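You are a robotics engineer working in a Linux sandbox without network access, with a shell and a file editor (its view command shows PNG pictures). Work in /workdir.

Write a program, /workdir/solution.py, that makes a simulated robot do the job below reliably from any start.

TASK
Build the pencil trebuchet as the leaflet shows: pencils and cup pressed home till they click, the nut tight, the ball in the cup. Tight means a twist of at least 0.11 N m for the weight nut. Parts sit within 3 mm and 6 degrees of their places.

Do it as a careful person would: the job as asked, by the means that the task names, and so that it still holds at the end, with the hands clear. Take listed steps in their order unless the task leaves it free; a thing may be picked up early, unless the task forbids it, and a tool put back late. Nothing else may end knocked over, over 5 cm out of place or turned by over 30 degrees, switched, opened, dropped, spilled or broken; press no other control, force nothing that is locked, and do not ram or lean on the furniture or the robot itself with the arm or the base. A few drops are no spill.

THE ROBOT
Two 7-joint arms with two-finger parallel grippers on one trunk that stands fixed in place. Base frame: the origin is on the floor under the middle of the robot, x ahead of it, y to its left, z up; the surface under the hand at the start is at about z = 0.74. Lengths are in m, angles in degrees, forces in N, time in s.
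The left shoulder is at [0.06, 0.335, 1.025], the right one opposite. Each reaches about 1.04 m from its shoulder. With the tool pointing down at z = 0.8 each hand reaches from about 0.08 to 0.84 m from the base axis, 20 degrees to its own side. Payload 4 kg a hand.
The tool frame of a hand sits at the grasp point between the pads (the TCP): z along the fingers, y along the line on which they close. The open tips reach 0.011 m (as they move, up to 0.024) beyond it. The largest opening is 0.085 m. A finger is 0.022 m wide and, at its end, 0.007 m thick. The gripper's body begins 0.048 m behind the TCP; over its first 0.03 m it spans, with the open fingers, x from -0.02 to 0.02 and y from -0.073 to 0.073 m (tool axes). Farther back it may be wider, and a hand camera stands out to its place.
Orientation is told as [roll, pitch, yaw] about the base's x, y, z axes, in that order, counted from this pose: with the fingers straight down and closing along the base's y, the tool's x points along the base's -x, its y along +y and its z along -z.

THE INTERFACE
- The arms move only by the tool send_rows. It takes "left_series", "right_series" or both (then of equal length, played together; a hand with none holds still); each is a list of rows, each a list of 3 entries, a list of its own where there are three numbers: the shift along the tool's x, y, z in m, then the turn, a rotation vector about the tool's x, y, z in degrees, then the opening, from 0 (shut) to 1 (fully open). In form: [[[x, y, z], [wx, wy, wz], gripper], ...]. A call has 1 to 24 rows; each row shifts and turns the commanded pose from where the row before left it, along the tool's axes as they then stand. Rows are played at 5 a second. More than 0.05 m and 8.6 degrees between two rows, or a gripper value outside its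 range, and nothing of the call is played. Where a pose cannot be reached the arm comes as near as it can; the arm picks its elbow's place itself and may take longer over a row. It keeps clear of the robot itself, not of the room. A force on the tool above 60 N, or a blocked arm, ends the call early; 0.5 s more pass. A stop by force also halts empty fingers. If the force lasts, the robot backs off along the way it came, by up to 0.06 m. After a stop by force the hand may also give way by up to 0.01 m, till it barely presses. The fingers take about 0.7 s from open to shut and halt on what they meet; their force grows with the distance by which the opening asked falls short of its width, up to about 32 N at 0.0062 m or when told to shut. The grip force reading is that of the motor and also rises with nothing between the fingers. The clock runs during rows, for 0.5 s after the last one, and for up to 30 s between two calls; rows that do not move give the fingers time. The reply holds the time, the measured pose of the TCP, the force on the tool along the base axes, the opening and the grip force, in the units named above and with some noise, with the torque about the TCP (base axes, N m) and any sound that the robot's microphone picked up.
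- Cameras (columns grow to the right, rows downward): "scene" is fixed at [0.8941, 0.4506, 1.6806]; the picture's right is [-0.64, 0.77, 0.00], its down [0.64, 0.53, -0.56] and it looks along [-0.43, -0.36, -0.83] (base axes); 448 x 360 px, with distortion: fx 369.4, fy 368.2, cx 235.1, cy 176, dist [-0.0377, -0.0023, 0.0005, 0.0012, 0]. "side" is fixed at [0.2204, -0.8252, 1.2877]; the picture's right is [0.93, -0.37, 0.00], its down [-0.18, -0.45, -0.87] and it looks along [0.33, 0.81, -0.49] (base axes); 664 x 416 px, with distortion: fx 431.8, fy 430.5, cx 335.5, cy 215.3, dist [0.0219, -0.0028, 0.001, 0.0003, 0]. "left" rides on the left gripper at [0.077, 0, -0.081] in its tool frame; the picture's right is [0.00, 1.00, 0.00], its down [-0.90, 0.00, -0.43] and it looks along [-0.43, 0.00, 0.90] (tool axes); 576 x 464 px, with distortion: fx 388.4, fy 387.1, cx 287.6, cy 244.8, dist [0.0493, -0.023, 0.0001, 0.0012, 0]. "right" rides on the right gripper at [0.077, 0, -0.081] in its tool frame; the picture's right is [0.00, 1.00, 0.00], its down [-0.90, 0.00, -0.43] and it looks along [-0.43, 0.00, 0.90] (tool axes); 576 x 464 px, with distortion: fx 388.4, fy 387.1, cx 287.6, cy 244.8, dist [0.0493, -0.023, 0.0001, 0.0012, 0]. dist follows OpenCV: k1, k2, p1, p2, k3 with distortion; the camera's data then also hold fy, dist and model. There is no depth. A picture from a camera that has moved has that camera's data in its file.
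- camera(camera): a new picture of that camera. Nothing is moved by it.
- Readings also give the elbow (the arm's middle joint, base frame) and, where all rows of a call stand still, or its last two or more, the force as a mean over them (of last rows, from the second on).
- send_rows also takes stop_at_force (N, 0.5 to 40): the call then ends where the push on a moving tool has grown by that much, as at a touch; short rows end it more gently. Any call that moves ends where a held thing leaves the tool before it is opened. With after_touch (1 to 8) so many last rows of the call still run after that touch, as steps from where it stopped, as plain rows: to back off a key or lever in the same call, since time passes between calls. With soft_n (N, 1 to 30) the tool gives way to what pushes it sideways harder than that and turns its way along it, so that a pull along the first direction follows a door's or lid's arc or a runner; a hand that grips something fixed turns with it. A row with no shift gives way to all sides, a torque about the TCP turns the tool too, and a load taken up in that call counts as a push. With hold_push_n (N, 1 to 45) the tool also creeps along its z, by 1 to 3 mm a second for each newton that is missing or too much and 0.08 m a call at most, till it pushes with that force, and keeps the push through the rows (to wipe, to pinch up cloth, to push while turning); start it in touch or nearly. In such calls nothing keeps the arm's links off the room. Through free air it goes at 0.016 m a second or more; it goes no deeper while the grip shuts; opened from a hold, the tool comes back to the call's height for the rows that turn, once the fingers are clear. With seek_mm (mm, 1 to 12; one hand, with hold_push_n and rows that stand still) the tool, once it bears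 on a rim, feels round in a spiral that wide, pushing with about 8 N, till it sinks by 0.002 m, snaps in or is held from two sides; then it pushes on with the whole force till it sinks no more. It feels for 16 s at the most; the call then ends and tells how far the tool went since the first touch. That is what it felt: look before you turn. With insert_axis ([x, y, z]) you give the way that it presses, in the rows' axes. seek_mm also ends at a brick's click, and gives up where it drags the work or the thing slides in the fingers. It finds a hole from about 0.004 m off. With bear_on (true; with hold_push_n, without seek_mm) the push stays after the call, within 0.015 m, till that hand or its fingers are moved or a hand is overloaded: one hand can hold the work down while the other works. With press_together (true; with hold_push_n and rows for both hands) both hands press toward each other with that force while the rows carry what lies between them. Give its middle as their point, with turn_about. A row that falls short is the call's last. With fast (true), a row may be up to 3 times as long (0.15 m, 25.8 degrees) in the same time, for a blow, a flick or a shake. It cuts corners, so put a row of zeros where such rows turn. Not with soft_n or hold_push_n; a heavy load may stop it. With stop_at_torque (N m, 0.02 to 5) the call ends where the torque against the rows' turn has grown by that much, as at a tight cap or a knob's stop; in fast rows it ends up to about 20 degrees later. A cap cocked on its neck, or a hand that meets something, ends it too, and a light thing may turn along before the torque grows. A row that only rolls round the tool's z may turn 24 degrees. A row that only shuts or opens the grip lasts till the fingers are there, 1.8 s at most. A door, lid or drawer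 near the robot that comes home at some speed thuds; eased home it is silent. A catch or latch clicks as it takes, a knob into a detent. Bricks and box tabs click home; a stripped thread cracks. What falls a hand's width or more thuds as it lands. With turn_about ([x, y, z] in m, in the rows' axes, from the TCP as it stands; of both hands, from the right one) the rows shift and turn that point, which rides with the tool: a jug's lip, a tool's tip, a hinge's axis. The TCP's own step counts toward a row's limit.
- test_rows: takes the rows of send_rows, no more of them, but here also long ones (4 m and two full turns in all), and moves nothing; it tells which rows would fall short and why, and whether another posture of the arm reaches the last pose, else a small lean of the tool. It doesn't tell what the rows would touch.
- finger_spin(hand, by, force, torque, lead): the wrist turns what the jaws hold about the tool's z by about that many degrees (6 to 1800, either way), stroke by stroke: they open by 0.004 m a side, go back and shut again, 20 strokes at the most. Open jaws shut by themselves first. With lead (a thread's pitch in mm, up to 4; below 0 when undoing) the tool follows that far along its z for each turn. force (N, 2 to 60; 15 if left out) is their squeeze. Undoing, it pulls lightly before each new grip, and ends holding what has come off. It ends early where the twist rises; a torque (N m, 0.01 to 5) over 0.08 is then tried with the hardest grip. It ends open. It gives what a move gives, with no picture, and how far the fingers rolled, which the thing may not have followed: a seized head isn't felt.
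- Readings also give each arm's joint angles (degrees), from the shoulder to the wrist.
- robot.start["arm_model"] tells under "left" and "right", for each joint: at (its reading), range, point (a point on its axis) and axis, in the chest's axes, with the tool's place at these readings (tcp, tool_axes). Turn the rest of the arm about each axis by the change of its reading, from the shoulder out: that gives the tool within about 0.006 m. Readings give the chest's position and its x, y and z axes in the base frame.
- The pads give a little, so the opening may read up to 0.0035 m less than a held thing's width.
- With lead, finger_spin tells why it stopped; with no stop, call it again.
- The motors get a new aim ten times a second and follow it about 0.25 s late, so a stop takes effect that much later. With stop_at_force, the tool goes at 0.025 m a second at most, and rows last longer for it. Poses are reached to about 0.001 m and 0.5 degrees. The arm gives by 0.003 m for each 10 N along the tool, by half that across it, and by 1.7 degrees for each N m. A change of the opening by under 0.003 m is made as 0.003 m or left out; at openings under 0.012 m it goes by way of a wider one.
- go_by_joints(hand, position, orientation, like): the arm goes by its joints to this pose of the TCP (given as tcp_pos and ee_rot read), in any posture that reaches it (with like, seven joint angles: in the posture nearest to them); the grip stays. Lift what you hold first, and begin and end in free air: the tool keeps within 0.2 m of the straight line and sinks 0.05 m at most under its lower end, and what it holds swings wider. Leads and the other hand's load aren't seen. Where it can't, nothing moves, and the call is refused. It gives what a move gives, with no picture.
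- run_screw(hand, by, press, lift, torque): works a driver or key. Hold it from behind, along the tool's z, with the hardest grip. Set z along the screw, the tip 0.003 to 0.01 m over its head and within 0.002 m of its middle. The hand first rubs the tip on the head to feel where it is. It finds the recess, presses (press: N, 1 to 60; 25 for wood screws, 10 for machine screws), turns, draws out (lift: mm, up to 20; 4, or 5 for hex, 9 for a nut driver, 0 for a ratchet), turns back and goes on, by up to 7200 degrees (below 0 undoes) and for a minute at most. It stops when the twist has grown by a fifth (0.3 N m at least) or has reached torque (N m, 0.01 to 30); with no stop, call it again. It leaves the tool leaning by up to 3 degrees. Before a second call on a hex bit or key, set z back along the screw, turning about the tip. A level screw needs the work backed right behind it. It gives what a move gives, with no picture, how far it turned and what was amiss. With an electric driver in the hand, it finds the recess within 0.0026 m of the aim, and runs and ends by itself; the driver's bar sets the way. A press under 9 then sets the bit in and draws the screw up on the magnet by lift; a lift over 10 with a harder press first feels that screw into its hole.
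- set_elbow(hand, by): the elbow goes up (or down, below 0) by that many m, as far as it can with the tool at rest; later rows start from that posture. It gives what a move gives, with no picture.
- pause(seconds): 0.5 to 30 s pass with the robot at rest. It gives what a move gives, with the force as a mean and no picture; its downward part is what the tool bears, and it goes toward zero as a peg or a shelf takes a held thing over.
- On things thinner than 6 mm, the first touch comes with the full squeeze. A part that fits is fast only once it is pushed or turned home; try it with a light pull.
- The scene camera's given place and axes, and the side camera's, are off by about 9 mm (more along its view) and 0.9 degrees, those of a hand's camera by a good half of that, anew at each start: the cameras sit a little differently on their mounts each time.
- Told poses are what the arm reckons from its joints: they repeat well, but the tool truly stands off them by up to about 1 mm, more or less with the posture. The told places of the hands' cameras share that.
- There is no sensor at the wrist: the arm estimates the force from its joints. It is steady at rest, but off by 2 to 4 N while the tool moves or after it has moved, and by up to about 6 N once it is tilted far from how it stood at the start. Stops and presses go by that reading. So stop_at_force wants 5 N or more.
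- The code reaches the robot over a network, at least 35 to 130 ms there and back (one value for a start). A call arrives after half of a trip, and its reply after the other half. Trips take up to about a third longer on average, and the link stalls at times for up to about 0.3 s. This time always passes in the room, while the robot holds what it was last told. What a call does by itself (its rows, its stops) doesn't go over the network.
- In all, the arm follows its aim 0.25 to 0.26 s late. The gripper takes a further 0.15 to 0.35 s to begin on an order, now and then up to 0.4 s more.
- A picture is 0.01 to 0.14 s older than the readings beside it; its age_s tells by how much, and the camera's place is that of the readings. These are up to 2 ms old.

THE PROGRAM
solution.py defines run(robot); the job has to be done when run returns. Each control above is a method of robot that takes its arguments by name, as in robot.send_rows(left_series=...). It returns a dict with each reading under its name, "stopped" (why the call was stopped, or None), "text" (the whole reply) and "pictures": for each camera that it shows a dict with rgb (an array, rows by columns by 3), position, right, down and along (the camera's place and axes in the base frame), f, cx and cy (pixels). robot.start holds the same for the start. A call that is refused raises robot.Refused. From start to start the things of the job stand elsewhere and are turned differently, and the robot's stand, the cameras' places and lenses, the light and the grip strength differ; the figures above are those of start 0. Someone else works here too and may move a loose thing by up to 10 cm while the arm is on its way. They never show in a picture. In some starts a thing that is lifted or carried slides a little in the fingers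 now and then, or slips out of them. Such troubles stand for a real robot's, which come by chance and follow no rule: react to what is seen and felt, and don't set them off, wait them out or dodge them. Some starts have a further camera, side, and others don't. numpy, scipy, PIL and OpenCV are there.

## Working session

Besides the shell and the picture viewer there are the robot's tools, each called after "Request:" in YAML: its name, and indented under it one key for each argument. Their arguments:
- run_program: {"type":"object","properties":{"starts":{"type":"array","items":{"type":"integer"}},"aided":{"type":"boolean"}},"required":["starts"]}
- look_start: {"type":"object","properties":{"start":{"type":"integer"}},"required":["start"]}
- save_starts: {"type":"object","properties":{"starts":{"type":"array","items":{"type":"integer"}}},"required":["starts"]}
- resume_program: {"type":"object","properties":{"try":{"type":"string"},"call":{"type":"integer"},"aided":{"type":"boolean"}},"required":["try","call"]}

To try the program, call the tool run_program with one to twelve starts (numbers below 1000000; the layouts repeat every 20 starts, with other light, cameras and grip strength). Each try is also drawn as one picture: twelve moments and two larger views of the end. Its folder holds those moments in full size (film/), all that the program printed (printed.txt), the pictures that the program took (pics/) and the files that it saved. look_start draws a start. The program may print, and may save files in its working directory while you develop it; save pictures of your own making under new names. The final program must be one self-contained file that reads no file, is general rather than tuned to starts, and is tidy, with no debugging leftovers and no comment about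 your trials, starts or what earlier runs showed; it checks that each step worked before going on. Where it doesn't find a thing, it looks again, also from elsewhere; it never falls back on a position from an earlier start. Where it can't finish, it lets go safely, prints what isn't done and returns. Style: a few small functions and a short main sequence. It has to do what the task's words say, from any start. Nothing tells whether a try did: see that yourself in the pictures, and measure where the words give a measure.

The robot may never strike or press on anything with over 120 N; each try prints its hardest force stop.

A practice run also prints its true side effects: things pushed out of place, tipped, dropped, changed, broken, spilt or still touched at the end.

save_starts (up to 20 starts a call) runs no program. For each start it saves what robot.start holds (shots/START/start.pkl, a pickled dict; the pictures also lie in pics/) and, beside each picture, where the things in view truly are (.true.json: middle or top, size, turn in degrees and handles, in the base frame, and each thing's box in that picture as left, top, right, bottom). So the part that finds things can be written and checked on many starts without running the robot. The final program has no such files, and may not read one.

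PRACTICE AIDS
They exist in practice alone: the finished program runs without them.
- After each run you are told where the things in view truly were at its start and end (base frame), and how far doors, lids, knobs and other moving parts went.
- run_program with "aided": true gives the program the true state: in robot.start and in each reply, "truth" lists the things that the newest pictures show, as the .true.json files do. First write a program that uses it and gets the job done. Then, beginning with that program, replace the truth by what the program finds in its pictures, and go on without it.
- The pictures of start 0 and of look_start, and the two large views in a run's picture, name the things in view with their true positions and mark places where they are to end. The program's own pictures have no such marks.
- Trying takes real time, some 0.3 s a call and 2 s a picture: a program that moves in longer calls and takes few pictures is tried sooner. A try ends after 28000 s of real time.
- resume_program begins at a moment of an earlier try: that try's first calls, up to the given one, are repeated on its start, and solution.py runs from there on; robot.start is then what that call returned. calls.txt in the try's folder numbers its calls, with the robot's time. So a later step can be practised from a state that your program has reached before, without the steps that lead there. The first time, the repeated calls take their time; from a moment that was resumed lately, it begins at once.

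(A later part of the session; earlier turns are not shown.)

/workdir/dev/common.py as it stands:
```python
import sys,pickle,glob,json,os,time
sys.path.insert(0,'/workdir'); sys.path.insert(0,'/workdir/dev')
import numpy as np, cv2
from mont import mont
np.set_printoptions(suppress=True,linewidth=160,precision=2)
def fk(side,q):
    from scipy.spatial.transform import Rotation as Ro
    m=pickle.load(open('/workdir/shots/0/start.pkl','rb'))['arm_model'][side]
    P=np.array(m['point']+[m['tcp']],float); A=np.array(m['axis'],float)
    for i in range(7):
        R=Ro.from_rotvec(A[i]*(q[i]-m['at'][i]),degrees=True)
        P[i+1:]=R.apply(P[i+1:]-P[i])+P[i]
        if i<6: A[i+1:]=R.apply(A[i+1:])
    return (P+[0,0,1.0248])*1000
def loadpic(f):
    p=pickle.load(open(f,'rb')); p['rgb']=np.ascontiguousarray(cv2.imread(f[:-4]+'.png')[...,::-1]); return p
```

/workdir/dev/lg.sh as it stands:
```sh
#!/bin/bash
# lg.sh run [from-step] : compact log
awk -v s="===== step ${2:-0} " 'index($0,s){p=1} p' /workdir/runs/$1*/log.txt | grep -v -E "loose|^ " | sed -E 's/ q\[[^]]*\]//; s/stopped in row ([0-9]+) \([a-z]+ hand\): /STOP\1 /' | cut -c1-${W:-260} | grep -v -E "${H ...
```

Request:
run_program:
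  starts: [5506,118,11112,21200,21301,21402,21513,21614,21715,21816,21917,22019]

```text
start 5506: the program ran to its end; ended at 1653 s after 977 calls; force stops 0; side effects: none; picture: runs/051_start5506/film.png
truly, at the start (base frame, m): trebuchet base middle [0.572, 0.071, 0.751], turned -84.0 degrees; pencil grip middle [0.426, 0.371, 0.766], turned 61.0 degrees; pencil grip middle [0.723, 0.395, 0.757], turned 112.0 degrees; pencil grip middle [0.58, 0.488, 0.748], turned -14.0 degrees; pencil grip middle [0.444, 0.003, 0.757], turned -48.0 degrees; cross brace middle [0.524, 0.384, 0.762], turned -1.0 degrees; bearing block middle [0.421, 0.06, 0.759], turned 2.0 degrees; cross brace middle [0.469, 0.385, 0.762], turned -1.0 degrees; bearing block middle [0.456, 0.157, 0.759], turned 85.0 degrees; red prop middle [0.66, -0.273, 0.835], turned -90.0 degrees; throwing arm middle [0.546, -0.143, 0.79], turned 0.0 degrees; steel weight middle [0.519, -0.112, 0.753], turned 109.0 degrees; steel weight middle [0.8, -0.268, 0.744], turned 80.0 degrees; steel weight middle [0.59, -0.296, 0.753], turned 25.0 degrees; cork ball middle [0.368, -0.155, 0.751], turned -123.0 degrees; green pencil middle [0.651, 0.431, 0.838], turned -91.0 degrees
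truly, at the end (base frame, m): trebuchet base middle [0.572, 0.071, 0.751], turned -84.0 degrees; pencil grip middle [0.612, 0.1, 0.779], turned 11.0 degrees; pencil grip middle [0.533, 0.043, 0.779], turned 41.0 degrees; pencil grip middle [0.617, 0.051, 0.779], turned 118.0 degrees; pencil grip middle [0.528, 0.09, 0.779], turned -39.0 degrees; cross brace middle [0.569, 0.094, 0.801], turned 96.0 degrees; bearing block middle [0.53, 0.066, 0.923], turned -84.0 degrees; cross brace middle [0.575, 0.046, 0.801], turned 96.0 degrees; bearing block middle [0.614, 0.076, 0.923], turned 97.0 degrees; red prop middle [0.58, 0.001, 0.841], turned -70.0 degrees; throwing arm middle [0.568, 0.105, 0.955], turned -83.0 degrees; steel weight middle [0.58, 0.002, 0.946], turned 113.0 degrees; steel weight middle [0.58, 0.002, 0.964], turned 108.0 degrees; steel weight middle [0.58, 0.002, 0.955], turned 51.0 degrees; cork ball middle [0.555, 0.217, 0.955], turned -122.0 degrees; green pencil middle [0.617, 0.051, 0.834], turned -129.0 degrees
The trebuchet is built.
step 21 calls 977 t 1653.4 cpu 142

start 118: the program ran to its end; ended at 1579 s after 929 calls; force stops 0; side effects: none; picture: runs/051_start118/film.png
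truly, at the start (base frame, m): trebuchet base middle [0.522, -0.011, 0.751], turned -89.0 degrees; pencil grip middle [0.528, 0.343, 0.766], turned -179.0 degrees; pencil grip middle [0.425, 0.005, 0.757], turned 170.0 degrees; pencil grip middle [0.623, -0.01, 0.757], turned -9.0 degrees; pencil grip middle [0.352, 0.239, 0.766], turned 154.0 degrees; cross brace middle [0.488, 0.278, 0.762], turned 0.0 degrees; bearing block middle [0.641, 0.423, 0.759], turned 166.0 degrees; cross brace middle [0.433, 0.278, 0.762], turned 0.0 degrees; bearing block middle [0.378, 0.357, 0.768], turned 127.0 degrees; red prop middle [0.618, -0.36, 0.835], turned -85.0 degrees; throwing arm middle [0.494, -0.24, 0.79], turned 5.0 degrees; steel weight middle [0.674, -0.387, 0.749], turned 96.0 degrees; steel weight middle [0.489, -0.413, 0.753], turned 96.0 degrees; steel weight middle [0.632, -0.167, 0.75], turned -67.0 degrees; cork ball middle [0.343, -0.473, 0.751], turned -118.0 degrees; green pencil middle [0.615, 0.326, 0.838], turned -90.0 degrees
truly, at the end (base frame, m): trebuchet base middle [0.522, -0.011, 0.751], turned -89.0 degrees; pencil grip middle [0.48, 0.011, 0.779], turned -177.0 degrees; pencil grip middle [0.481, -0.036, 0.779], turned 150.0 degrees; pencil grip middle [0.565, -0.035, 0.779], turned -35.0 degrees; pencil grip middle [0.564, 0.013, 0.779], turned 158.0 degrees; cross brace middle [0.524, -0.035, 0.801], turned 91.0 degrees; bearing block middle [0.564, -0.01, 0.923], turned 92.0 degrees; cross brace middle [0.522, 0.013, 0.801], turned 90.0 degrees; bearing block middle [0.48, -0.013, 0.923], turned 91.0 degrees; red prop middle [0.524, -0.081, 0.841], turned -59.0 degrees; throwing arm middle [0.521, 0.023, 0.955], turned -88.0 degrees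; steel weight middle [0.525, -0.081, 0.946], turned 126.0 degrees; steel weight middle [0.525, -0.081, 0.955], turned 168.0 degrees; steel weight middle [0.525, -0.081, 0.964], turned -73.0 degrees; cork ball middle [0.517, 0.137, 0.955], turned 113.0 degrees; green pencil middle [0.565, -0.035, 0.834], turned -119.0 degrees
The trebuchet is built.
step 21 calls 929 t 1579.0 cpu 136

start 11112: the program ran to its end; ended at 1642 s after 983 calls; force stops 0; side effects: none; picture: runs/051_start11112/film.png
truly, at the start (base frame, m): trebuchet base middle [0.501, -0.065, 0.751], turned -85.0 degrees; pencil grip middle [0.583, 0.235, 0.766], turned 178.0 degrees; pencil grip middle [0.339, 0.055, 0.757], turned -145.0 degrees; pencil grip middle [0.468, 0.339, 0.757], turned 58.0 degrees; pencil grip middle [0.785, 0.167, 0.757], turned -166.0 degrees; cross brace middle [0.488, 0.228, 0.762], turned 0.0 degrees; bearing block middle [0.532, 0.374, 0.759], turned 124.0 degrees; cross brace middle [0.433, 0.228, 0.762], turned 0.0 degrees; bearing block middle [0.345, -0.021, 0.759], turned 112.0 degrees; red prop middle [0.615, -0.423, 0.835], turned -92.0 degrees; throwing arm middle [0.505, -0.29, 0.79], turned -2.0 degrees; steel weight middle [0.654, -0.3, 0.753], turned 179.0 degrees; steel weight middle [0.627, -0.237, 0.751], turned 139.0 degrees; steel weight middle [0.347, -0.107, 0.744], turned 65.0 degrees; cork ball middle [0.32, -0.464, 0.751], turned -57.0 degrees; green pencil middle [0.615, 0.276, 0.838], turned -90.0 degrees
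truly, at the end (base frame, m): trebuchet base middle [0.501, -0.065, 0.751], turned -85.0 degrees; pencil grip middle [0.458, -0.045, 0.779], turned 155.0 degrees; pencil grip middle [0.541, -0.037, 0.779], turned -172.0 degrees; pencil grip middle [0.462, -0.093, 0.779], turned 44.0 degrees; pencil grip middle [0.545, -0.085, 0.779], turned 137.0 degrees; cross brace middle [0.503, -0.089, 0.801], turned 95.0 degrees; bearing block middle [0.46, -0.068, 0.923], turned 96.0 degrees; cross brace middle [0.499, -0.041, 0.801], turned 95.0 degrees; bearing block middle [0.543, -0.061, 0.923], turned 95.0 degrees; red prop middle [0.508, -0.134, 0.841], turned -56.0 degrees; throwing arm middle [0.498, -0.03, 0.955], turned -85.0 degrees; steel weight middle [0.509, -0.134, 0.946], turned -151.0 degrees; steel weight middle [0.508, -0.134, 0.955], turned 122.0 degrees; steel weight middle [0.508, -0.134, 0.964], turned 59.0 degrees; cork ball middle [0.489, 0.084, 0.955], turned 159.0 degrees; green pencil middle [0.545, -0.085, 0.834], turned -130.0 degrees
While trying to fit the brace: a part slipped in the fingers.
The trebuchet is built.
step 21 calls 983 t 1641.5 cpu 148

start 21200: the program ran to its end; ended at 1807 s after 1066 calls; force stops 0; side effects: none; picture: runs/051_start21200/film.png
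truly, at the start (base frame, m): trebuchet base middle [0.521, 0.041, 0.751], turned -89.0 degrees; pencil grip middle [0.389, 0.226, 0.766], turned -56.0 degrees; pencil grip middle [0.34, 0.142, 0.757], turned 161.0 degrees; pencil grip middle [0.316, 0.202, 0.757], turned 176.0 degrees; pencil grip middle [0.48, 0.437, 0.757], turned 170.0 degrees; cross brace middle [0.488, 0.328, 0.762], turned 0.0 degrees; bearing block middle [0.652, 0.129, 0.759], turned 4.0 degrees; cross brace middle [0.433, 0.328, 0.762], turned 0.0 degrees; bearing block middle [0.398, -0.06, 0.759], turned 68.0 degrees; red prop middle [0.61, -0.323, 0.835], turned -90.0 degrees; throwing arm middle [0.496, -0.193, 0.79], turned 0.0 degrees; steel weight middle [0.403, -0.407, 0.744], turned 69.0 degrees; steel weight middle [0.615, -0.155, 0.753], turned 89.0 degrees; steel weight middle [0.329, -0.051, 0.744], turned -77.0 degrees; cork ball middle [0.41, 0.063, 0.751], turned 79.0 degrees; green pencil middle [0.615, 0.376, 0.838], turned -90.0 degrees
truly, at the end (base frame, m): trebuchet base middle [0.521, 0.041, 0.751], turned -89.0 degrees; pencil grip middle [0.563, 0.066, 0.779], turned -71.0 degrees; pencil grip middle [0.48, 0.017, 0.779], turned 146.0 degrees; pencil grip middle [0.564, 0.017, 0.779], turned -179.0 degrees; pencil grip middle [0.479, 0.064, 0.779], turned 122.0 degrees; cross brace middle [0.521, 0.017, 0.801], turned 91.0 degrees; bearing block middle [0.563, 0.042, 0.923], turned -89.0 degrees; cross brace middle [0.521, 0.065, 0.801], turned 91.0 degrees; bearing block middle [0.479, 0.04, 0.923], turned 91.0 degrees; red prop middle [0.523, -0.029, 0.841], turned -59.0 degrees; throwing arm middle [0.521, 0.076, 0.955], turned -89.0 degrees; steel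 weight middle [0.523, -0.029, 0.955], turned 107.0 degrees; steel weight middle [0.523, -0.028, 0.946], turned 100.0 degrees; steel weight middle [0.523, -0.029, 0.964], turned -64.0 degrees; cork ball middle [0.52, 0.192, 0.955], turned -98.0 degrees; green pencil middle [0.564, 0.018, 0.834], turned -119.0 degrees
While trying to fit the pencil: the pencil did not click.
The trebuchet is built.
step 21 calls 1066 t 1807.3 cpu 193

start 21301: the program ran to its end; ended at 1838 s after 1091 calls; force stops 0; side effects: none; picture: runs/051_start21301/film.png
truly, at the start (base frame, m): trebuchet base middle [0.493, -0.014, 0.751], turned -91.0 degrees; pencil grip middle [0.609, 0.286, 0.748], turned 91.0 degrees; pencil grip middle [0.598, 0.113, 0.757], turned 41.0 degrees; pencil grip middle [0.526, 0.22, 0.766], turned -115.0 degrees; pencil grip middle [0.308, -0.055, 0.757], turned -62.0 degrees; cross brace middle [0.425, 0.302, 0.762], turned 1.0 degrees; bearing block middle [0.37, 0.069, 0.759], turned -39.0 degrees; cross brace middle [0.37, 0.301, 0.762], turned 1.0 degrees; bearing block middle [0.329, 0.396, 0.766], turned 73.0 degrees; red prop middle [0.56, -0.373, 0.835], turned -90.0 degrees; throwing arm middle [0.446, -0.243, 0.79], turned 0.0 degrees; steel weight middle [0.412, -0.207, 0.753], turned -123.0 degrees; steel weight middle [0.337, -0.469, 0.744], turned 100.0 degrees; steel weight middle [0.582, -0.469, 0.744], turned -12.0 degrees; cork ball middle [0.368, -0.144, 0.751], turned 58.0 degrees; green pencil middle [0.551, 0.351, 0.838], turned -89.0 degrees
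truly, at the end (base frame, m): trebuchet base middle [0.49, 0.016, 0.751], turned -91.0 degrees; pencil grip middle [0.532, -0.008, 0.779], turned 172.0 degrees; pencil grip middle [0.449, 0.041, 0.779], turned 69.0 degrees; pencil grip middle [0.448, -0.007, 0.779], turned -145.0 degrees; pencil grip middle [0.533, 0.039, 0.779], turned -45.0 degrees; cross brace middle [0.49, -0.008, 0.801], turned 89.0 degrees; bearing block middle [0.532, 0.016, 0.923], turned -90.0 degrees; cross brace middle [0.491, 0.041, 0.801], turned 89.0 degrees; bearing block middle [0.448, 0.016, 0.923], turned -91.0 degrees; red prop middle [0.49, -0.054, 0.841], turned -48.0 degrees; throwing arm middle [0.489, 0.051, 0.956], turned -90.0 degrees; steel weight middle [0.49, -0.053, 0.955], turned -98.0 degrees; steel weight middle [0.49, -0.053, 0.964], turned -178.0 degrees; steel weight middle [0.49, -0.053, 0.946], turned 31.0 degrees; cork ball middle [0.488, 0.166, 0.955], turned 89.0 degrees; green pencil middle [0.532, -0.008, 0.834], turned -120.0 degrees
While trying to find the parts: the views of the base's holes do not agree.
While trying to fit the grip: the left arm has no way to where it should go.
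While trying to fit the grip: a part slipped in the fingers.
The trebuchet is built.
step 21 calls 1091 t 1838.3 cpu 160

start 21402: the program ran to its end; ended at 1844 s after 1098 calls; force stops 0; side effects: none; picture: runs/051_start21402/film.png
truly, at the start (base frame, m): trebuchet base middle [0.415, 0.022, 0.751], turned -90.0 degrees; pencil grip middle [0.565, 0.296, 0.757], turned 90.0 degrees; pencil grip middle [0.528, 0.123, 0.757], turned -48.0 degrees; pencil grip middle [0.517, 0.003, 0.757], turned -30.0 degrees; pencil grip middle [0.595, 0.379, 0.757], turned 33.0 degrees; cross brace middle [0.388, 0.328, 0.762], turned 0.0 degrees; bearing block middle [0.44, 0.441, 0.749], turned 10.0 degrees; cross brace middle [0.333, 0.328, 0.762], turned 0.0 degrees; bearing block middle [0.254, 0.232, 0.768], turned -49.0 degrees; red prop middle [0.502, -0.304, 0.835], turned -88.0 degrees; throwing arm middle [0.384, -0.178, 0.79], turned 2.0 degrees; steel weight middle [0.308, -0.07, 0.744], turned 83.0 degrees; steel weight middle [0.547, -0.217, 0.75], turned 131.0 degrees; steel weight middle [0.254, -0.426, 0.744], turned -45.0 degrees; cork ball middle [0.233, -0.02, 0.751], turned 115.0 degrees; green pencil middle [0.515, 0.376, 0.838], turned -90.0 degrees
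truly, at the end (base frame, m): trebuchet base middle [0.415, 0.022, 0.751], turned -90.0 degrees; pencil grip middle [0.457, 0.046, 0.779], turned 128.0 degrees; pencil grip middle [0.373, 0.046, 0.779], turned -57.0 degrees; pencil grip middle [0.457, -0.002, 0.779], turned -43.0 degrees; pencil grip middle [0.373, -0.002, 0.779], turned 17.0 degrees; cross brace middle [0.415, -0.002, 0.801], turned 91.0 degrees; bearing block middle [0.373, 0.022, 0.923], turned -90.0 degrees; cross brace middle [0.415, 0.046, 0.801], turned 90.0 degrees; bearing block middle [0.457, 0.023, 0.923], turned -90.0 degrees; red prop middle [0.416, -0.048, 0.841], turned -46.0 degrees; throwing arm middle [0.414, 0.057, 0.956], turned -90.0 degrees; steel weight middle [0.415, -0.047, 0.964], turned 96.0 degrees; steel weight middle [0.415, -0.047, 0.946], turned 166.0 degrees; steel weight middle [0.415, -0.047, 0.955], turned 30.0 degrees; cork ball middle [0.414, 0.174, 0.955], turned 151.0 degrees; green pencil middle [0.457, -0.002, 0.834], turned -135.0 degrees
The trebuchet is built.
step 21 calls 1098 t 1844.0 cpu 170

start 21513: the program ran to its end; ended at 1647 s after 990 calls; force stops 0; side effects: none; picture: runs/051_start21513/film.png
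truly, at the start (base frame, m): trebuchet base middle [0.507, 0.089, 0.751], turned -88.0 degrees; pencil grip middle [0.637, 0.158, 0.757], turned 44.0 degrees; pencil grip middle [0.414, 0.253, 0.766], turned -95.0 degrees; pencil grip middle [0.404, 0.291, 0.766], turned 156.0 degrees; pencil grip middle [0.469, 0.293, 0.766], turned -46.0 degrees; cross brace middle [0.488, 0.378, 0.762], turned 0.0 degrees; bearing block middle [0.367, 0.191, 0.759], turned 143.0 degrees; cross brace middle [0.433, 0.378, 0.762], turned 0.0 degrees; bearing block middle [0.385, 0.01, 0.759], turned -86.0 degrees; red prop middle [0.61, -0.273, 0.835], turned -90.0 degrees; throwing arm middle [0.496, -0.143, 0.79], turned 0.0 degrees; steel weight middle [0.632, 0.099, 0.744], turned 122.0 degrees; steel weight middle [0.449, -0.335, 0.744], turned -5.0 degrees; steel weight middle [0.495, -0.427, 0.744], turned 172.0 degrees; cork ball middle [0.719, -0.25, 0.751], turned -137.0 degrees; green pencil middle [0.615, 0.426, 0.838], turned -90.0 degrees
truly, at the end (base frame, m): trebuchet base middle [0.507, 0.089, 0.751], turned -88.0 degrees; pencil grip middle [0.548, 0.115, 0.779], turned 67.0 degrees; pencil grip middle [0.465, 0.064, 0.779], turned -104.0 degrees; pencil grip middle [0.549, 0.067, 0.779], turned 109.0 degrees; pencil grip middle [0.464, 0.113, 0.779], turned -59.0 degrees; cross brace middle [0.508, 0.065, 0.801], turned 92.0 degrees; bearing block middle [0.465, 0.089, 0.923], turned 91.0 degrees; cross brace middle [0.506, 0.113, 0.801], turned 91.0 degrees; bearing block middle [0.549, 0.091, 0.923], turned -88.0 degrees; red prop middle [0.509, 0.02, 0.841], turned -59.0 degrees; throwing arm middle [0.506, 0.124, 0.955], turned -89.0 degrees;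 steel weight middle [0.508, 0.02, 0.946], turned 102.0 degrees; steel weight middle [0.509, 0.02, 0.964], turned 28.0 degrees; steel weight middle [0.508, 0.02, 0.955], turned -133.0 degrees; cork ball middle [0.504, 0.239, 0.955], turned -104.0 degrees; green pencil middle [0.549, 0.067, 0.834], turned -133.0 degrees
The trebuchet is built.
step 21 calls 990 t 1646.6 cpu 143

start 21614: the program ran to its end; ended at 1746 s after 988 calls; force stops 0; side effects: none; picture: runs/051_start21614/film.png
truly, at the start (base frame, m): trebuchet base middle [0.541, 0.015, 0.751], turned -91.0 degrees; pencil grip middle [0.435, 0.451, 0.757], turned 14.0 degrees; pencil grip middle [0.7, 0.007, 0.757], turned 107.0 degrees; pencil grip middle [0.469, 0.196, 0.766], turned 6.0 degrees; pencil grip middle [0.705, -0.074, 0.757], turned -34.0 degrees; cross brace middle [0.488, 0.328, 0.762], turned 0.0 degrees; bearing block middle [0.557, 0.482, 0.759], turned -106.0 degrees; cross brace middle [0.433, 0.328, 0.762], turned 0.0 degrees; bearing block middle [0.368, 0.112, 0.759], turned -150.0 degrees; red prop middle [0.609, -0.335, 0.835], turned -89.0 degrees; throwing arm middle [0.493, -0.207, 0.79], turned 1.0 degrees; steel weight middle [0.417, -0.32, 0.753], turned -149.0 degrees; steel weight middle [0.692, -0.188, 0.744], turned 71.0 degrees; steel weight middle [0.573, -0.153, 0.753], turned -40.0 degrees; cork ball middle [0.315, -0.278, 0.751], turned -102.0 degrees; green pencil middle [0.615, 0.376, 0.838], turned -90.0 degrees
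truly, at the end (base frame, m): trebuchet base middle [0.541, 0.015, 0.751], turned -91.0 degrees; pencil grip middle [0.583, 0.038, 0.779], turned -22.0 degrees; pencil grip middle [0.583, -0.01, 0.779], turned 97.0 degrees; pencil grip middle [0.499, 0.039, 0.779], turned 12.0 degrees; pencil grip middle [0.499, -0.008, 0.779], turned -31.0 degrees; cross brace middle [0.54, -0.009, 0.801], turned 89.0 degrees; bearing block middle [0.583, 0.015, 0.923], turned -90.0 degrees; cross brace middle [0.541, 0.039, 0.801], turned 89.0 degrees; bearing block middle [0.498, 0.016, 0.923], turned -91.0 degrees; red prop middle [0.54, -0.055, 0.841], turned -62.0 degrees; throwing arm middle [0.541, 0.05, 0.955], turned -90.0 degrees; steel weight middle [0.54, -0.054, 0.955], turned -126.0 degrees; steel weight middle [0.54, -0.054, 0.946], turned 92.0 degrees; steel weight middle [0.54, -0.054, 0.964], turned -25.0 degrees; cork ball middle [0.542, 0.165, 0.955], turned 63.0 degrees; green pencil middle [0.583, -0.009, 0.834], turned -120.0 degrees
While trying to fit the weight: the weight is not where it was.
The trebuchet is built.
step 21 calls 988 t 1745.8 cpu 133

start 21715: the program ran to its end; ended at 1755 s after 1028 calls; force stops 0; side effects: none; picture: runs/051_start21715/film.png
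truly, at the start (base frame, m): trebuchet base middle [0.465, 0.022, 0.751], turned -90.0 degrees; pencil grip middle [0.638, 0.207, 0.757], turned -143.0 degrees; pencil grip middle [0.377, 0.49, 0.757], turned 127.0 degrees; pencil grip middle [0.319, 0.161, 0.757], turned 74.0 degrees; pencil grip middle [0.576, -0.012, 0.757], turned 40.0 degrees; cross brace middle [0.438, 0.328, 0.762], turned 0.0 degrees; bearing block middle [0.46, 0.199, 0.768], turned 100.0 degrees; cross brace middle [0.383, 0.328, 0.762], turned 0.0 degrees; bearing block middle [0.312, -0.003, 0.759], turned 169.0 degrees; red prop middle [0.56, -0.318, 0.835], turned -89.0 degrees; throwing arm middle [0.445, -0.189, 0.79], turned 1.0 degrees; steel weight middle [0.33, -0.06, 0.744], turned 32.0 degrees; steel weight middle [0.572, -0.458, 0.744], turned 13.0 degrees; steel weight middle [0.294, -0.313, 0.751], turned -99.0 degrees; cork ball middle [0.34, -0.392, 0.751], turned -100.0 degrees; green pencil middle [0.565, 0.376, 0.838], turned -90.0 degrees
truly, at the end (base frame, m): trebuchet base middle [0.465, 0.022, 0.751], turned -90.0 degrees; pencil grip middle [0.423, 0.046, 0.779], turned 177.0 degrees; pencil grip middle [0.424, -0.002, 0.779], turned 47.0 degrees; pencil grip middle [0.507, -0.002, 0.779], turned 79.0 degrees; pencil grip middle [0.507, 0.046, 0.779], turned 55.0 degrees; cross brace middle [0.466, -0.001, 0.801], turned 90.0 degrees; bearing block middle [0.507, 0.023, 0.923], turned 91.0 degrees; cross brace middle [0.465, 0.047, 0.801], turned 90.0 degrees; bearing block middle [0.422, 0.022, 0.923], turned 90.0 degrees; red prop middle [0.466, -0.048, 0.841], turned -60.0 degrees; throwing arm middle [0.465, 0.057, 0.955], turned -90.0 degrees;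 steel weight middle [0.465, -0.047, 0.946], turned 47.0 degrees; steel weight middle [0.465, -0.047, 0.955], turned 69.0 degrees; steel weight middle [0.465, -0.047, 0.964], turned 177.0 degrees; cork ball middle [0.462, 0.173, 0.955], turned 96.0 degrees; green pencil middle [0.507, -0.002, 0.834], turned -134.0 degrees
While trying to fit the cup: the place for the cup was not to be seen.
The trebuchet is built.
step 21 calls 1028 t 1754.6 cpu 140

start 21816: the program ran to its end; ended at 1938 s after 1334 calls; force stops 0; side effects: none; picture: runs/051_start21816/film.png
truly, at the start (base frame, m): trebuchet base middle [0.534, 0.075, 0.751], turned -94.0 degrees; pencil grip middle [0.521, 0.22, 0.755], turned -112.0 degrees; pencil grip middle [0.701, 0.438, 0.757], turned -57.0 degrees; pencil grip middle [0.413, 0.179, 0.757], turned -160.0 degrees; pencil grip middle [0.335, 0.338, 0.757], turned 71.0 degrees; cross brace middle [0.488, 0.378, 0.762], turned 0.0 degrees; bearing block middle [0.677, 0.273, 0.759], turned -97.0 degrees; cross brace middle [0.433, 0.378, 0.762], turned 0.0 degrees; bearing block middle [0.663, 0.196, 0.759], turned 154.0 degrees; red prop middle [0.61, -0.273, 0.835], turned -90.0 degrees; throwing arm middle [0.496, -0.143, 0.79], turned 0.0 degrees; steel weight middle [0.369, 0.055, 0.744], turned -72.0 degrees; steel weight middle [0.331, -0.097, 0.744], turned 14.0 degrees; steel weight middle [0.456, -0.186, 0.753], turned 85.0 degrees; cork ball middle [0.384, -0.237, 0.76], turned -38.0 degrees; green pencil middle [0.615, 0.426, 0.838], turned -90.0 degrees
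truly, at the end (base frame, m): trebuchet base middle [0.533, 0.075, 0.751], turned -94.0 degrees; pencil grip middle [0.573, 0.048, 0.779], turned -163.0 degrees; pencil grip middle [0.577, 0.096, 0.779], turned -33.0 degrees; pencil grip middle [0.493, 0.101, 0.779], turned -160.0 degrees; pencil grip middle [0.49, 0.053, 0.779], turned 99.0 degrees; cross brace middle [0.535, 0.099, 0.801], turned 87.0 degrees; bearing block middle [0.491, 0.078, 0.922], turned -93.0 degrees; cross brace middle [0.532, 0.051, 0.801], turned 86.0 degrees; bearing block middle [0.576, 0.072, 0.923], turned 86.0 degrees; red prop middle [0.529, 0.005, 0.841], turned -62.0 degrees; throwing arm middle [0.536, 0.109, 0.955], turned -93.0 degrees; steel weight middle [0.53, 0.005, 0.955], turned -79.0 degrees; steel weight middle [0.53, 0.004, 0.964], turned 44.0 degrees; steel weight middle [0.53, 0.005, 0.946], turned 107.0 degrees; cork ball middle [0.384, -0.237, 0.76], turned -38.0 degrees; green pencil middle [0.574, 0.048, 0.834], turned -123.0 degrees
While trying to fit the brace: a part slipped in the fingers.
While trying to fit the prop: a part slipped in the fingers.
While trying to fit the nut: a part slipped in the fingers.
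While trying to fit the nut: a nut is not to be found.
While trying to fit the nut: a nut is not to be found.
While trying to fit the nut: a nut is not to be found.
Not done: fit the nut, fit the cup, fit the ball, centre the arm.
step 21 calls 1334 t 1938.0 cpu 232

start 21917: the program ran to its end; ended at 1674 s after 973 calls; force stops 0; side effects: none; picture: runs/051_start21917/film.png
truly, at the start (base frame, m): trebuchet base middle [0.415, 0.022, 0.751], turned -90.0 degrees; pencil grip middle [0.255, 0.225, 0.766], turned -103.0 degrees; pencil grip middle [0.243, 0.156, 0.757], turned -38.0 degrees; pencil grip middle [0.517, 0.021, 0.757], turned 74.0 degrees; pencil grip middle [0.451, 0.407, 0.766], turned 54.0 degrees; cross brace middle [0.388, 0.328, 0.762], turned 0.0 degrees; bearing block middle [0.297, 0.079, 0.759], turned -126.0 degrees; cross brace middle [0.333, 0.328, 0.762], turned 0.0 degrees; bearing block middle [0.541, 0.107, 0.759], turned -92.0 degrees; red prop middle [0.51, -0.323, 0.835], turned -90.0 degrees; throwing arm middle [0.396, -0.193, 0.79], turned 0.0 degrees; steel weight middle [0.297, -0.092, 0.744], turned -120.0 degrees; steel weight middle [0.623, -0.347, 0.744], turned 50.0 degrees; steel weight middle [0.331, -0.442, 0.744], turned -105.0 degrees; cork ball middle [0.437, -0.33, 0.76], turned 89.0 degrees; green pencil middle [0.515, 0.376, 0.838], turned -90.0 degrees
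truly, at the end (base frame, m): trebuchet base middle [0.415, 0.022, 0.751], turned -90.0 degrees; pencil grip middle [0.457, -0.002, 0.779], turned -134.0 degrees; pencil grip middle [0.457, 0.046, 0.779], turned -90.0 degrees; pencil grip middle [0.373, -0.002, 0.779], turned 76.0 degrees; pencil grip middle [0.373, 0.046, 0.779], turned -25.0 degrees; cross brace middle [0.416, -0.002, 0.801], turned 90.0 degrees; bearing block middle [0.373, 0.023, 0.923], turned -90.0 degrees; cross brace middle [0.416, 0.046, 0.801], turned 90.0 degrees; bearing block middle [0.457, 0.023, 0.923], turned -90.0 degrees; red prop middle [0.416, -0.048, 0.841], turned -60.0 degrees; throwing arm middle [0.415, 0.057, 0.955], turned -90.0 degrees; steel weight middle [0.415, -0.047, 0.955], turned -112.0 degrees; steel weight middle [0.416, -0.048, 0.946], turned 92.0 degrees; steel weight middle [0.415, -0.048, 0.964], turned -64.0 degrees; cork ball middle [0.413, 0.173, 0.955], turned 146.0 degrees; green pencil middle [0.457, -0.002, 0.834], turned -135.0 degrees
The trebuchet is built.
step 21 calls 973 t 1674.3 cpu 130

start 22019: the program ran to its end; ended at 1918 s after 1175 calls; force stops 0; side effects: none; picture: runs/051_start22019/film.png
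truly, at the start (base frame, m): trebuchet base middle [0.454, 0.023, 0.751], turned -80.0 degrees; pencil grip middle [0.318, 0.383, 0.766], turned 75.0 degrees; pencil grip middle [0.335, 0.32, 0.766], turned 70.0 degrees; pencil grip middle [0.28, 0.127, 0.757], turned 54.0 degrees; pencil grip middle [0.747, 0.281, 0.757], turned 39.0 degrees; cross brace middle [0.438, 0.328, 0.762], turned 0.0 degrees; bearing block middle [0.32, 0.004, 0.759], turned -97.0 degrees; cross brace middle [0.383, 0.328, 0.762], turned 0.0 degrees; bearing block middle [0.486, 0.445, 0.749], turned -175.0 degrees; red prop middle [0.56, -0.323, 0.835], turned -90.0 degrees; throwing arm middle [0.446, -0.193, 0.79], turned 0.0 degrees; steel weight middle [0.294, -0.278, 0.751], turned -139.0 degrees; steel weight middle [0.504, -0.157, 0.753], turned 51.0 degrees; steel weight middle [0.536, -0.457, 0.744], turned -87.0 degrees; cork ball middle [0.639, -0.237, 0.751], turned 25.0 degrees; green pencil middle [0.565, 0.376, 0.838], turned -90.0 degrees
truly, at the end (base frame, m): trebuchet base middle [0.454, 0.023, 0.751], turned -80.0 degrees; pencil grip middle [0.5, 0.007, 0.779], turned 35.0 degrees; pencil grip middle [0.491, 0.054, 0.779], turned 3.0 degrees; pencil grip middle [0.408, 0.039, 0.779], turned 87.0 degrees; pencil grip middle [0.417, -0.009, 0.779], turned 24.0 degrees; cross brace middle [0.458, -0.001, 0.801], turned 101.0 degrees; bearing block middle [0.495, 0.031, 0.923], turned -79.0 degrees; cross brace middle [0.449, 0.047, 0.801], turned 101.0 degrees; bearing block middle [0.412, 0.015, 0.923], turned 101.0 degrees; red prop middle [0.467, -0.046, 0.841], turned -49.0 degrees; throwing arm middle [0.447, 0.056, 0.956], turned -79.0 degrees; steel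 weight middle [0.467, -0.045, 0.964], turned 155.0 degrees; steel weight middle [0.467, -0.046, 0.946], turned 74.0 degrees; steel weight middle [0.467, -0.045, 0.955], turned -36.0 degrees; cork ball middle [0.426, 0.17, 0.955], turned 65.0 degrees; green pencil middle [0.499, 0.007, 0.834], turned -125.0 degrees
While trying to fit the nut: the fingers missed the nut.
The trebuchet is built.
step 21 calls 1175 t 1918.3 cpu 181
```

```bash
cd /workdir/dev; HIDE='^$' W=200 ./lg.sh 051_start21816 17 | head -60
```

```text
[806] ===== step 17 fit the nut cpu 130
[808] send l19 [471.1 400.4 1041.7] r[0.1 0.2 -179.9] F[-0.3 -0.3 -0.6] w42.8 g0.1 | 
[810] send r22 [676. -54.2 821.1] r[-14.9 -0.6 165.4] F[0.6 -0.3 -3. ] w85.2 g0.1 | 
[814] send r14 [656.1 -37.8 821. ] r[14.9 9.7 -105. ] F[2.4 0.3 -2.3] w85.2 g0.1 | 
[818] send r23 [657.4 -50.3 819.6] r[-15.1 -10.4 90.2] F[1.4 0.4 -1.8] w85.2 g0.1 | 
[819] set_ hand=right by=0.1 [657.9 -49.9 820.2] r[-15.1 -10.4 90.3] F[0.7 1.3 -3.4] w85.2 g0.0 | right hand out of reach, approached as far as the arm can: row 1
[821] examine nut True [678. -33. 746.9] z-axis [-0.1 -0.1 100. ] 
[823] send r7 [678.1 -33.3 820.9] r[0.2 -0.2 121.4] F[-0.2 3. -1.4] w56.4 g0.0 | 
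[824] set_ hand=right by=0.1 [678.1 -33. 821.2] r[0.1 -0.2 121.4] F[-0.2 2.9 -1.3] w56.4 g0.0 | right hand out of reach, approached as far as the arm can: row 1
[826] locate 0826_r nut 1 merit 0.78 at [677.8 -33.2 746.9] d [-0.1 -0.2 0. ] rot [0. -0. -0.1] 
[827] send r5 [677.7 -33.4 801.1] r[0.2 -0.3 121.4] F[0.8 0. -3.9] w34.4 g0.1 | 
[828] send r9 force=8 [678.3 -33. 768.5] r[0.1 -0.3 121.4] F[1.3 0.4 -1.8] w34.4 g0.2 | 
[829] send r1 [678.3 -33.2 768.3] r[0.1 -0.2 121.4] F[1.5 0.4 -1.7] w26.0 g23.8 | 
[830] send r1 [678.3 -33.2 768.3] r[0.1 -0.2 121.4] F[1.3 0.3 -1.6] w26.0 g23.8 | 
[832] send r18 [629. -21.1 865.2] r[0.1 -0.2 124.7] F[0.4 0.8 -1.6] w0.0 g16.9 | STOP7 the held thing left the tool; the commanded pose is now the measured one
[832] TROUBLE a part slipped in the fingers
[833] send r1 [629.5 -21. 865.4] r[0.2 -0.3 124.7] F[1.1 1.3 -2.1] w0.0 g17.7 | 
[833] TROUBLE a part slipped in the fingers
[834] send r1 [629.5 -21.1 865.3] r[0.2 -0.3 124.7] F[0.9 1.4 -2.2] w0.0 g17.4 | 
[834] TROUBLE a part slipped in the fingers
[835] send r1 [629.5 -21. 865.4] r[0.2 -0.3 124.7] F[1. 1.3 -2.1] w0.0 g17.2 | 
[835] TROUBLE a part slipped in the fingers
[836] send r1 [629.5 -21. 865.4] r[0.2 -0.3 124.7] F[1. 1.3 -2.4] w0.0 g17.6 | 
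[836] TROUBLE a part slipped in the fingers
[837] send r1 [629.5 -21. 865.4] r[0.2 -0.3 124.7] F[0.9 1.4 -2.2] w0.0 g17.6 | 
[837] TROUBLE a part slipped in the fingers
[838] send r1 [629.5 -21. 865.4] r[0.2 -0.3 124.7] F[1. 1.2 -2.3] w10.0 g0.0 | 
[839] send r1 [629.5 -21. 865.4] r[0.2 -0.3 124.7] F[1. 1.3 -2.2] w10.0 g0.0 | 
[840] send r4 [629.1 -21.1 910.6] r[0.1 -0.2 124.7] F[-0.4 1.1 -4. ] w10.0 g0.1 | 
[842] send r7 [664.8 -50.4 824. ] r[-15.1 -0.6 134.9] F[0.6 -0.2 -1.3] w10.0 g0.0 | 
[843] send r1 [664.7 -50.3 824.2] r[-15.1 -0.6 134.9] F[0.6 -0.2 -1.5] w85.2 g0.1 | 
[847] send r24 [665.3 -52.5 876.1] r[14.7 9.6 -60.2] F[-0.6 -1.2 -2. ] w85.2 g0.1 | 
[848] send r4 [664.8 -52.2 823.7] r[14.6 9.6 -60.3] F[1.8 0.7 -2. ] w85.2 g0.0 | 
[849] set_ hand=right by=0.1 [665. -52.2 824.7] r[14.6 9.6 -60.3] F[0.5 0. -1.5] w85.2 g0.1 | right hand out of reach, approached as far as the arm can: row 1
[853] send r20 [680.6 -53.5 824.3] r[-15.3 -0.4 -179.9] F[1.1 0.3 -1.7] w85.2 g0.1 | 
[855] examine nut False [677.8 -33.2 746.9] z-axis [-0.1 -0.1 100. ] 
[857] send r8 [619.6 -23.7 971.3] r[-0.4 19.4 -165.2] F[1.3 0.7 -2.4] w85.2 g0.1 | 
[861] send r14 [515.2 -62. 936.2] r[-0.2 29.3 -119.9] F[2.1 1. -3.2] w85.2 g0.0 | 
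[865] send r10 [707. -66.3 935.1] r[-0.2 29.4 -104.8] F[-1.1 1.1 -2.2] w85.2 g0.2 | 
[869] send r20 [470.1 -400.4 1040. ] r[0. 0.1 -180. ] F[0.3 -0.5 -1.8] w85.2 g0.1 | 
[871] send l17 [631.7 145.6 932.1] r[-0.5 29.8 89.5] F[-1.7 -4. 0.2] w42.8 g0.0 | 
[872] set_ hand=left by=0.1 [631.4 145.3 932.5] r[-0.5 29.8 89.6] F[-1. -3.6 0.2] w42.8 g0.1 | left hand out of reach, approached as far as the arm can: row 1
[873] send l1 [631.4 145.3 932.5] r[-0.5 29.8 89.6] F[-0.9 -3.7 0.3] w85.2 g0.1 | 
[877] send l17 [470.8 400.1 1041. ] r[0.1 0.2 -179.8] F[0.7 -0.6 0.2] w85.2 g0.1 | 
[879] send r16 [618.7 -136.8 941.4] r[-0.5 19.5 -150.2] F[1.4 -0.4 -2.5] w85.2 g0.0 | 
[883] send r16 [470.4 -400.1 1040.4] r[-0.3 0. 180. ] F[0.5 1.6 -2.8] w85.2 g0.0 | 
[885] send l15 [418.2 101.6 1067.7] r[-0.3 20.2 134.6] F[0.8 -2.6 -1.1] w85.2 g0.0 | 
[889] send l8 [415.8 308.2 1068. ] r[-0.1 20. 164.3] F[-1. -0.2 -0.8] w85.2 g0.2 | 
[893] send l7 [410.3 458.5 1060.7] r[-0.3 29.8 -165.5] F[-1.6 -1.8 -1.5] w85.2 g0.0 | 
[897] send l9 [629.6 475.2 1061.3] r[-0.6 30. 179.4] F[-0.9 -1.6 -0.2] w85.2 g0.1 | 
[901] send l9 [631.3 321.7 1062. ] r[-0.5 29.8 164.7] F[-0.6 -1. -1.3] w85.2 g0.1 | 
[905] send l8 [638.2 128.2 1062.1] r[-0.4 29.7 149.5] F[-1.1 -1.9 0.8] w85.2 g0.0 | 
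[909] send l16 [471.4 400.9 1041.4] r[0.1 0.1 179.9] F[0.2 -0.8 -1.9] w85.2 g0.1 | 
[911] send r20 [382.7 13.8 1065.4] r[-0.1 29.6 -135. ] F[0.1 -2. -4.1] w85.2 g0.1 | 
[915] send r8 [373.5 -184.4 1065.8] r[-0.6 29.7 -149.9] F[-0.1 -0.5 -3.9] w85.2 g0.0 | 
[919] send r18 [616.8 -73.7 817.9] r[-15.2 29.5 -134.9] F[1. -0.5 -3.8] w85.2 g0.0 | 
[923] send r7 [607.4 -70. 819. ] r[15. 29.6 -89.8] F[0.7 -1.1 -2.1] w85.2 g0.0 | 
[927] send r6 [638.8 -74. 818.6] r[-15.1 29.5 -104.8] F[0.2 0.8 -2. ] w85.2 g0.1 | 
[929] examine nut False [628.1 -33.9 750. ] z-axis [-18. -26.2 94.8] 
[931] send r21 [433.7 -367. 1065.2] r[-0.2 29.7 -134.8] F[0.6 0.9 -2.7] w85.2 g0.1 | 
```

View /workdir/runs/051_start21816/film.png

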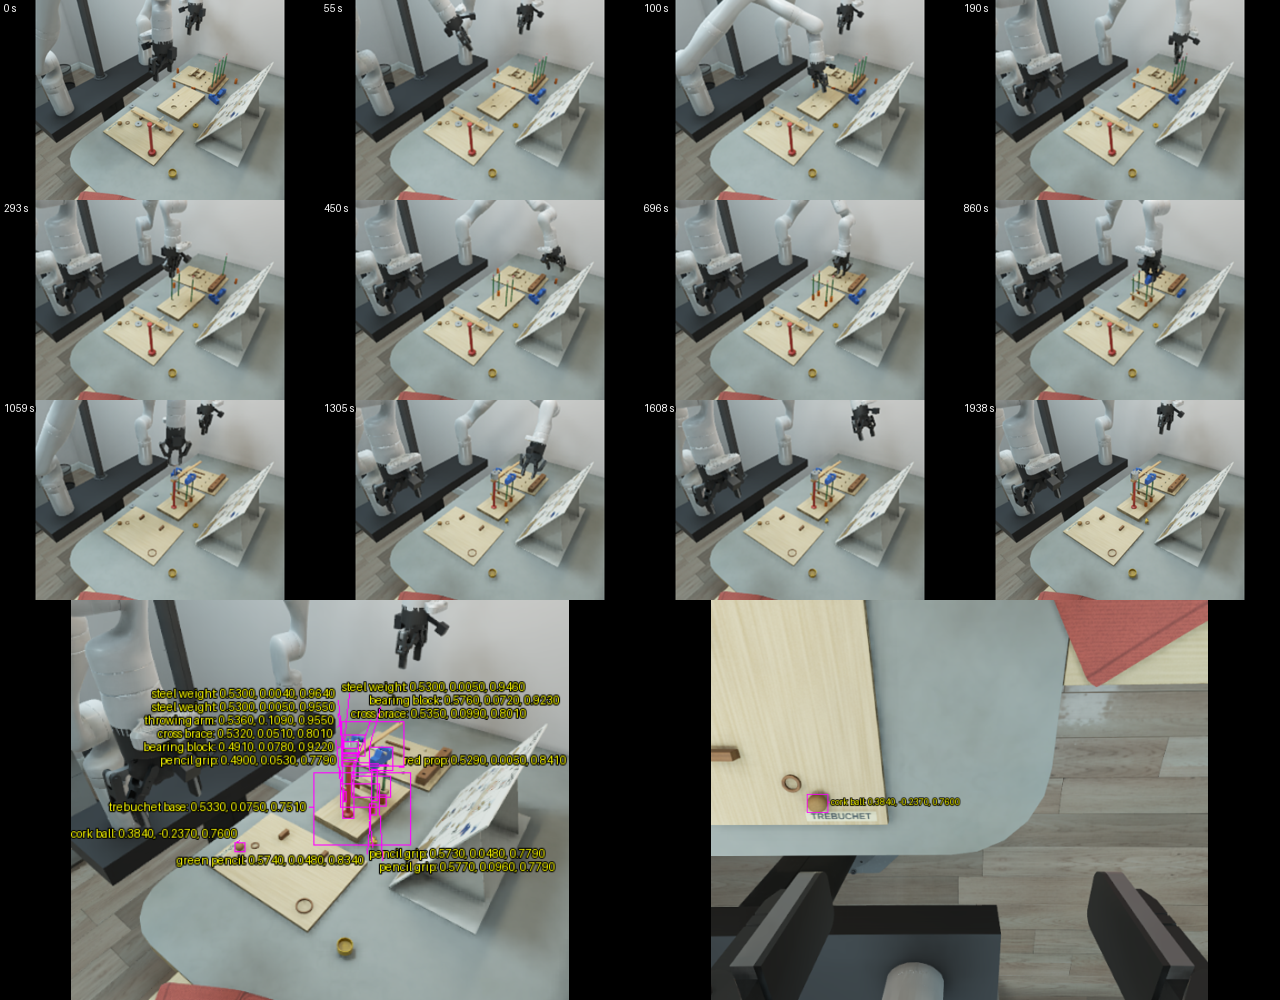

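```bash
cd /workdir/dev; grep -E "examine" ../runs/051_start21816/log.txt | tail -8; cat off.py; python3 - <<'E'
import cv2,numpy as np
r='../runs/051_start21816/'
import glob
fs=[glob.glob(r+f'v{n:04d}_?.png')[0] for n in (859,863,867,921,925,929)]
ims=[cv2.imread(f) for f in fs]
cv2.imwrite('/tmp/m.png',np.vstack([np.hstack(ims[:3]),np.hstack(ims[3:])]))
E
```

```text
[821] examine nut True [678. -33. 746.9] z-axis [-0.1 -0.1 100. ] 
[855] examine nut False [677.8 -33.2 746.9] z-axis [-0.1 -0.1 100. ] 
[929] examine nut False [628.1 -33.9 750. ] z-axis [-18. -26.2 94.8] 
[955] examine nut False [632.3 -32.4 740.1] z-axis [1.3 -7.4 99.7] 
[1026] examine nut False [677.8 -33.2 746.9] z-axis [-0.1 -0.1 100. ] 
[1050] examine nut False [629.5 -34.1 744.7] z-axis [-34.9 -9.4 93.2] 
[1187] examine nut False [677.8 -33.2 746.9] z-axis [-0.1 -0.1 100. ] 
[1210] examine nut False [628.9 -34.4 746.7] z-axis [-34.7 -10.6 93.2] 
from common import *
import types
def build(*names):
    m=types.ModuleType('S'); src=''.join(open(f'/workdir/src/{n}.py').read() for n in names)
    open('/tmp/S_%d.py'%os.getpid(),'w').write(src); exec(compile(src,'/tmp/S_%d.py'%os.getpid(),'exec'),m.__dict__); return m
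class FakeHand:
    def __init__(s,name,mount): s.name=name; s.mount=mount
def views(S,run,tag='',hands=None,mm=1):
    M=S.at(77,0,-81)@S.turn(S.Y,-25.4)@S.turn(S.Z,90)
    hands=hands or {n:FakeHand(n,M) for n in('left','right')}; V=[]
    for f in sorted(glob.glob(f'/workdir/runs/{run}/{tag}*.pkl')):
        if not os.path.exists(f[:-4]+'.png'): continue
        p=loadpic(f); h=hands[p['hand']]; h.pose=p['pose'].copy(); h.pose[:3,3]*=mm; h.width=p['width']*mm; v=S.View(p,h); v.name=os.path.basename(f)[:-4]; V.append(v)
    return V,hands
def draw(S,v,items,scale=2,crop=None,text=None):
    im=cv2.resize(v.rgb[...,::-1],None,fx=scale,fy=scale,interpolation=cv2.INTER_CUBIC); al=[]
    for sh,T,*name in items:
        _,uv,_=v.outline(sh,T); al.append(uv)
        for p in (uv+.5)*scale-.5: cv2.circle(im,tuple(np.round(p*16).astype(int)),10,(255,0,255),-1,cv2.LINE_AA,4)
        if name and len(uv): cv2.putText(im,name[0],tuple((uv.max(0)*scale).astype(int)),0,0.45,(0,0,255),1)
    if crop:
        al=np.concatenate(al); c=((al.min(0)+al.max(0))/2*scale).astype(int) if len(al) else np.array([0,0])
        im=cv2.copyMakeBorder(im,crop,crop,crop,crop,0)[c[1]+crop//2:c[1]+crop//2+crop,c[0]+crop//2:c[0]+crop//2+crop].copy()
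    if text: cv2.putText(im,text,(3,14),0,0.5,(0,255,255),1)
    return im
def truth(run): return pickle.load(open(f'/workdir/runs/{run}/truth.pkl','rb'))
def dims(S,name,build,d0,sets,ps=(3,3,1,.3,.3,2),ds=1.0,reaches=(8,6,4,3,2,2,2),crop=200,scale=3):
    """sets: list of (T, views); shared dimensions"""
    keys=list(d0); cache={}; n=len(sets)
    sets=[(S.refine(V,build(**d0),T,ps,reaches[:4])[0],V) for T,V in sets]
    def model(x):
        k=tuple(x[6*n:])
        if k not in cache: cache[k]=build(**{k:d0[k]+x[6*n+i] for i,k in enumerate(keys)})
        return [(v,cache[k],S.shift(T[:3,3])@S.nudge(x[6*j:6*j+6])@S.shift(-T[:3,3])@T) for j,(T,V) in enumerate(sets) for v in V]
    from scipy.spatial import cKDTree
    sg=np.array(list(ps)*n+list(np.broadcast_to(ds,len(keys))),float); x=np.zeros(len(sg)); E=np.eye(len(sg))
    for reach in list(reaches[2:])+[2,2]:
        M=[]
        for v,sh,T in model(x*sg):
            P,uv,nn,w=v.match(sh,T,reach); M.append((cKDTree(sh.edges[:,0]).query(P)[1],uv,nn,w,len(sh.edges)))
        w0=np.concatenate([m[3] for m in M])
        def res(x): return np.concatenate([np.sum((v.project(S.apply(T,sh.edges[np.minimum(m[0],len(sh.edges)-1),0]))-m[1])*m[2],1) for (v,sh,T),m in zip(model(x*sg),M)])
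        r=res(x); J=np.stack([(res(x+1e-5*e)-r)/1e-5 for e in E],1); J[:,np.abs(J).max(0)>1e3]=0; dx=0*x
        for _ in range(6):
            w=.25*w0/(1+((r+J@dx)/(.3*reach))**2); dx=-np.linalg.solve(J.T*w@J+E,J.T*w@r+x)
        x+=dx
    q=np.mean(w0*np.exp(-(r+J@dx)**2)); x=x*sg
    print(name,'q',round(q,2),{k:round(float(d0[k]+x[6*n+i]),1) for i,k in enumerate(keys)},[(T[:3,3]+x[6*j:6*j+3]).round(1).tolist() for j,(T,V) in enumerate(sets)][:3])
    return [draw(S,v,[(sh,T)],scale,crop) for v,sh,T in model(x)]
def calviews(S,s,tag=''):
    M,W=pickle.load(open('/workdir/dev/fix.pkl','rb'))[s]
    return views(S,f'011_start{s}',tag,{n:FakeHand(n,m) for n,m in M.items()})[0],W
def allsrc(): return build(*[os.path.basename(f)[:-3] for f in sorted(glob.glob('/workdir/src/*.py'))])
def vload(S,run,tag):
    f=glob.glob(f'/workdir/runs/{run}/v{int(tag):04d}_?.pkl')[0]; d=pickle.load(open(f,'rb'))
    v=object.__new__(S.View); v.rgb=np.ascontiguousarray(cv2.imread(f[:-4]+'.png')[...,::-1]); v.f,v.centre,v.size,v.tool=d['f'],d['centre'],d['size'],d['tool']
    v.hand=FakeHand(d['hand'],d['mount']); v.hand.balance=d['balance']; v.hand.pose=d['tool']; v.fingers=S.Thing('hand',d['tool'],S.fingers(d['width'])); v.covers=[]; v.name=str(tag); v.part=None
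    if d['kind']: v.part=S.Thing(d['kind'],d['tool']@d['held']); v.covers=[v.part]
    return v
def ck(S,run,i):
    d=pickle.load(open(f'/workdir/runs/{run}/ck{i:02d}.pkl','rb'))
    return {k:S.Thing(k,T) for k,T in d['fixtures']},[S.Thing(*t) for t in d['loose']],[S.Thing(*t) for t in d['built']]
```

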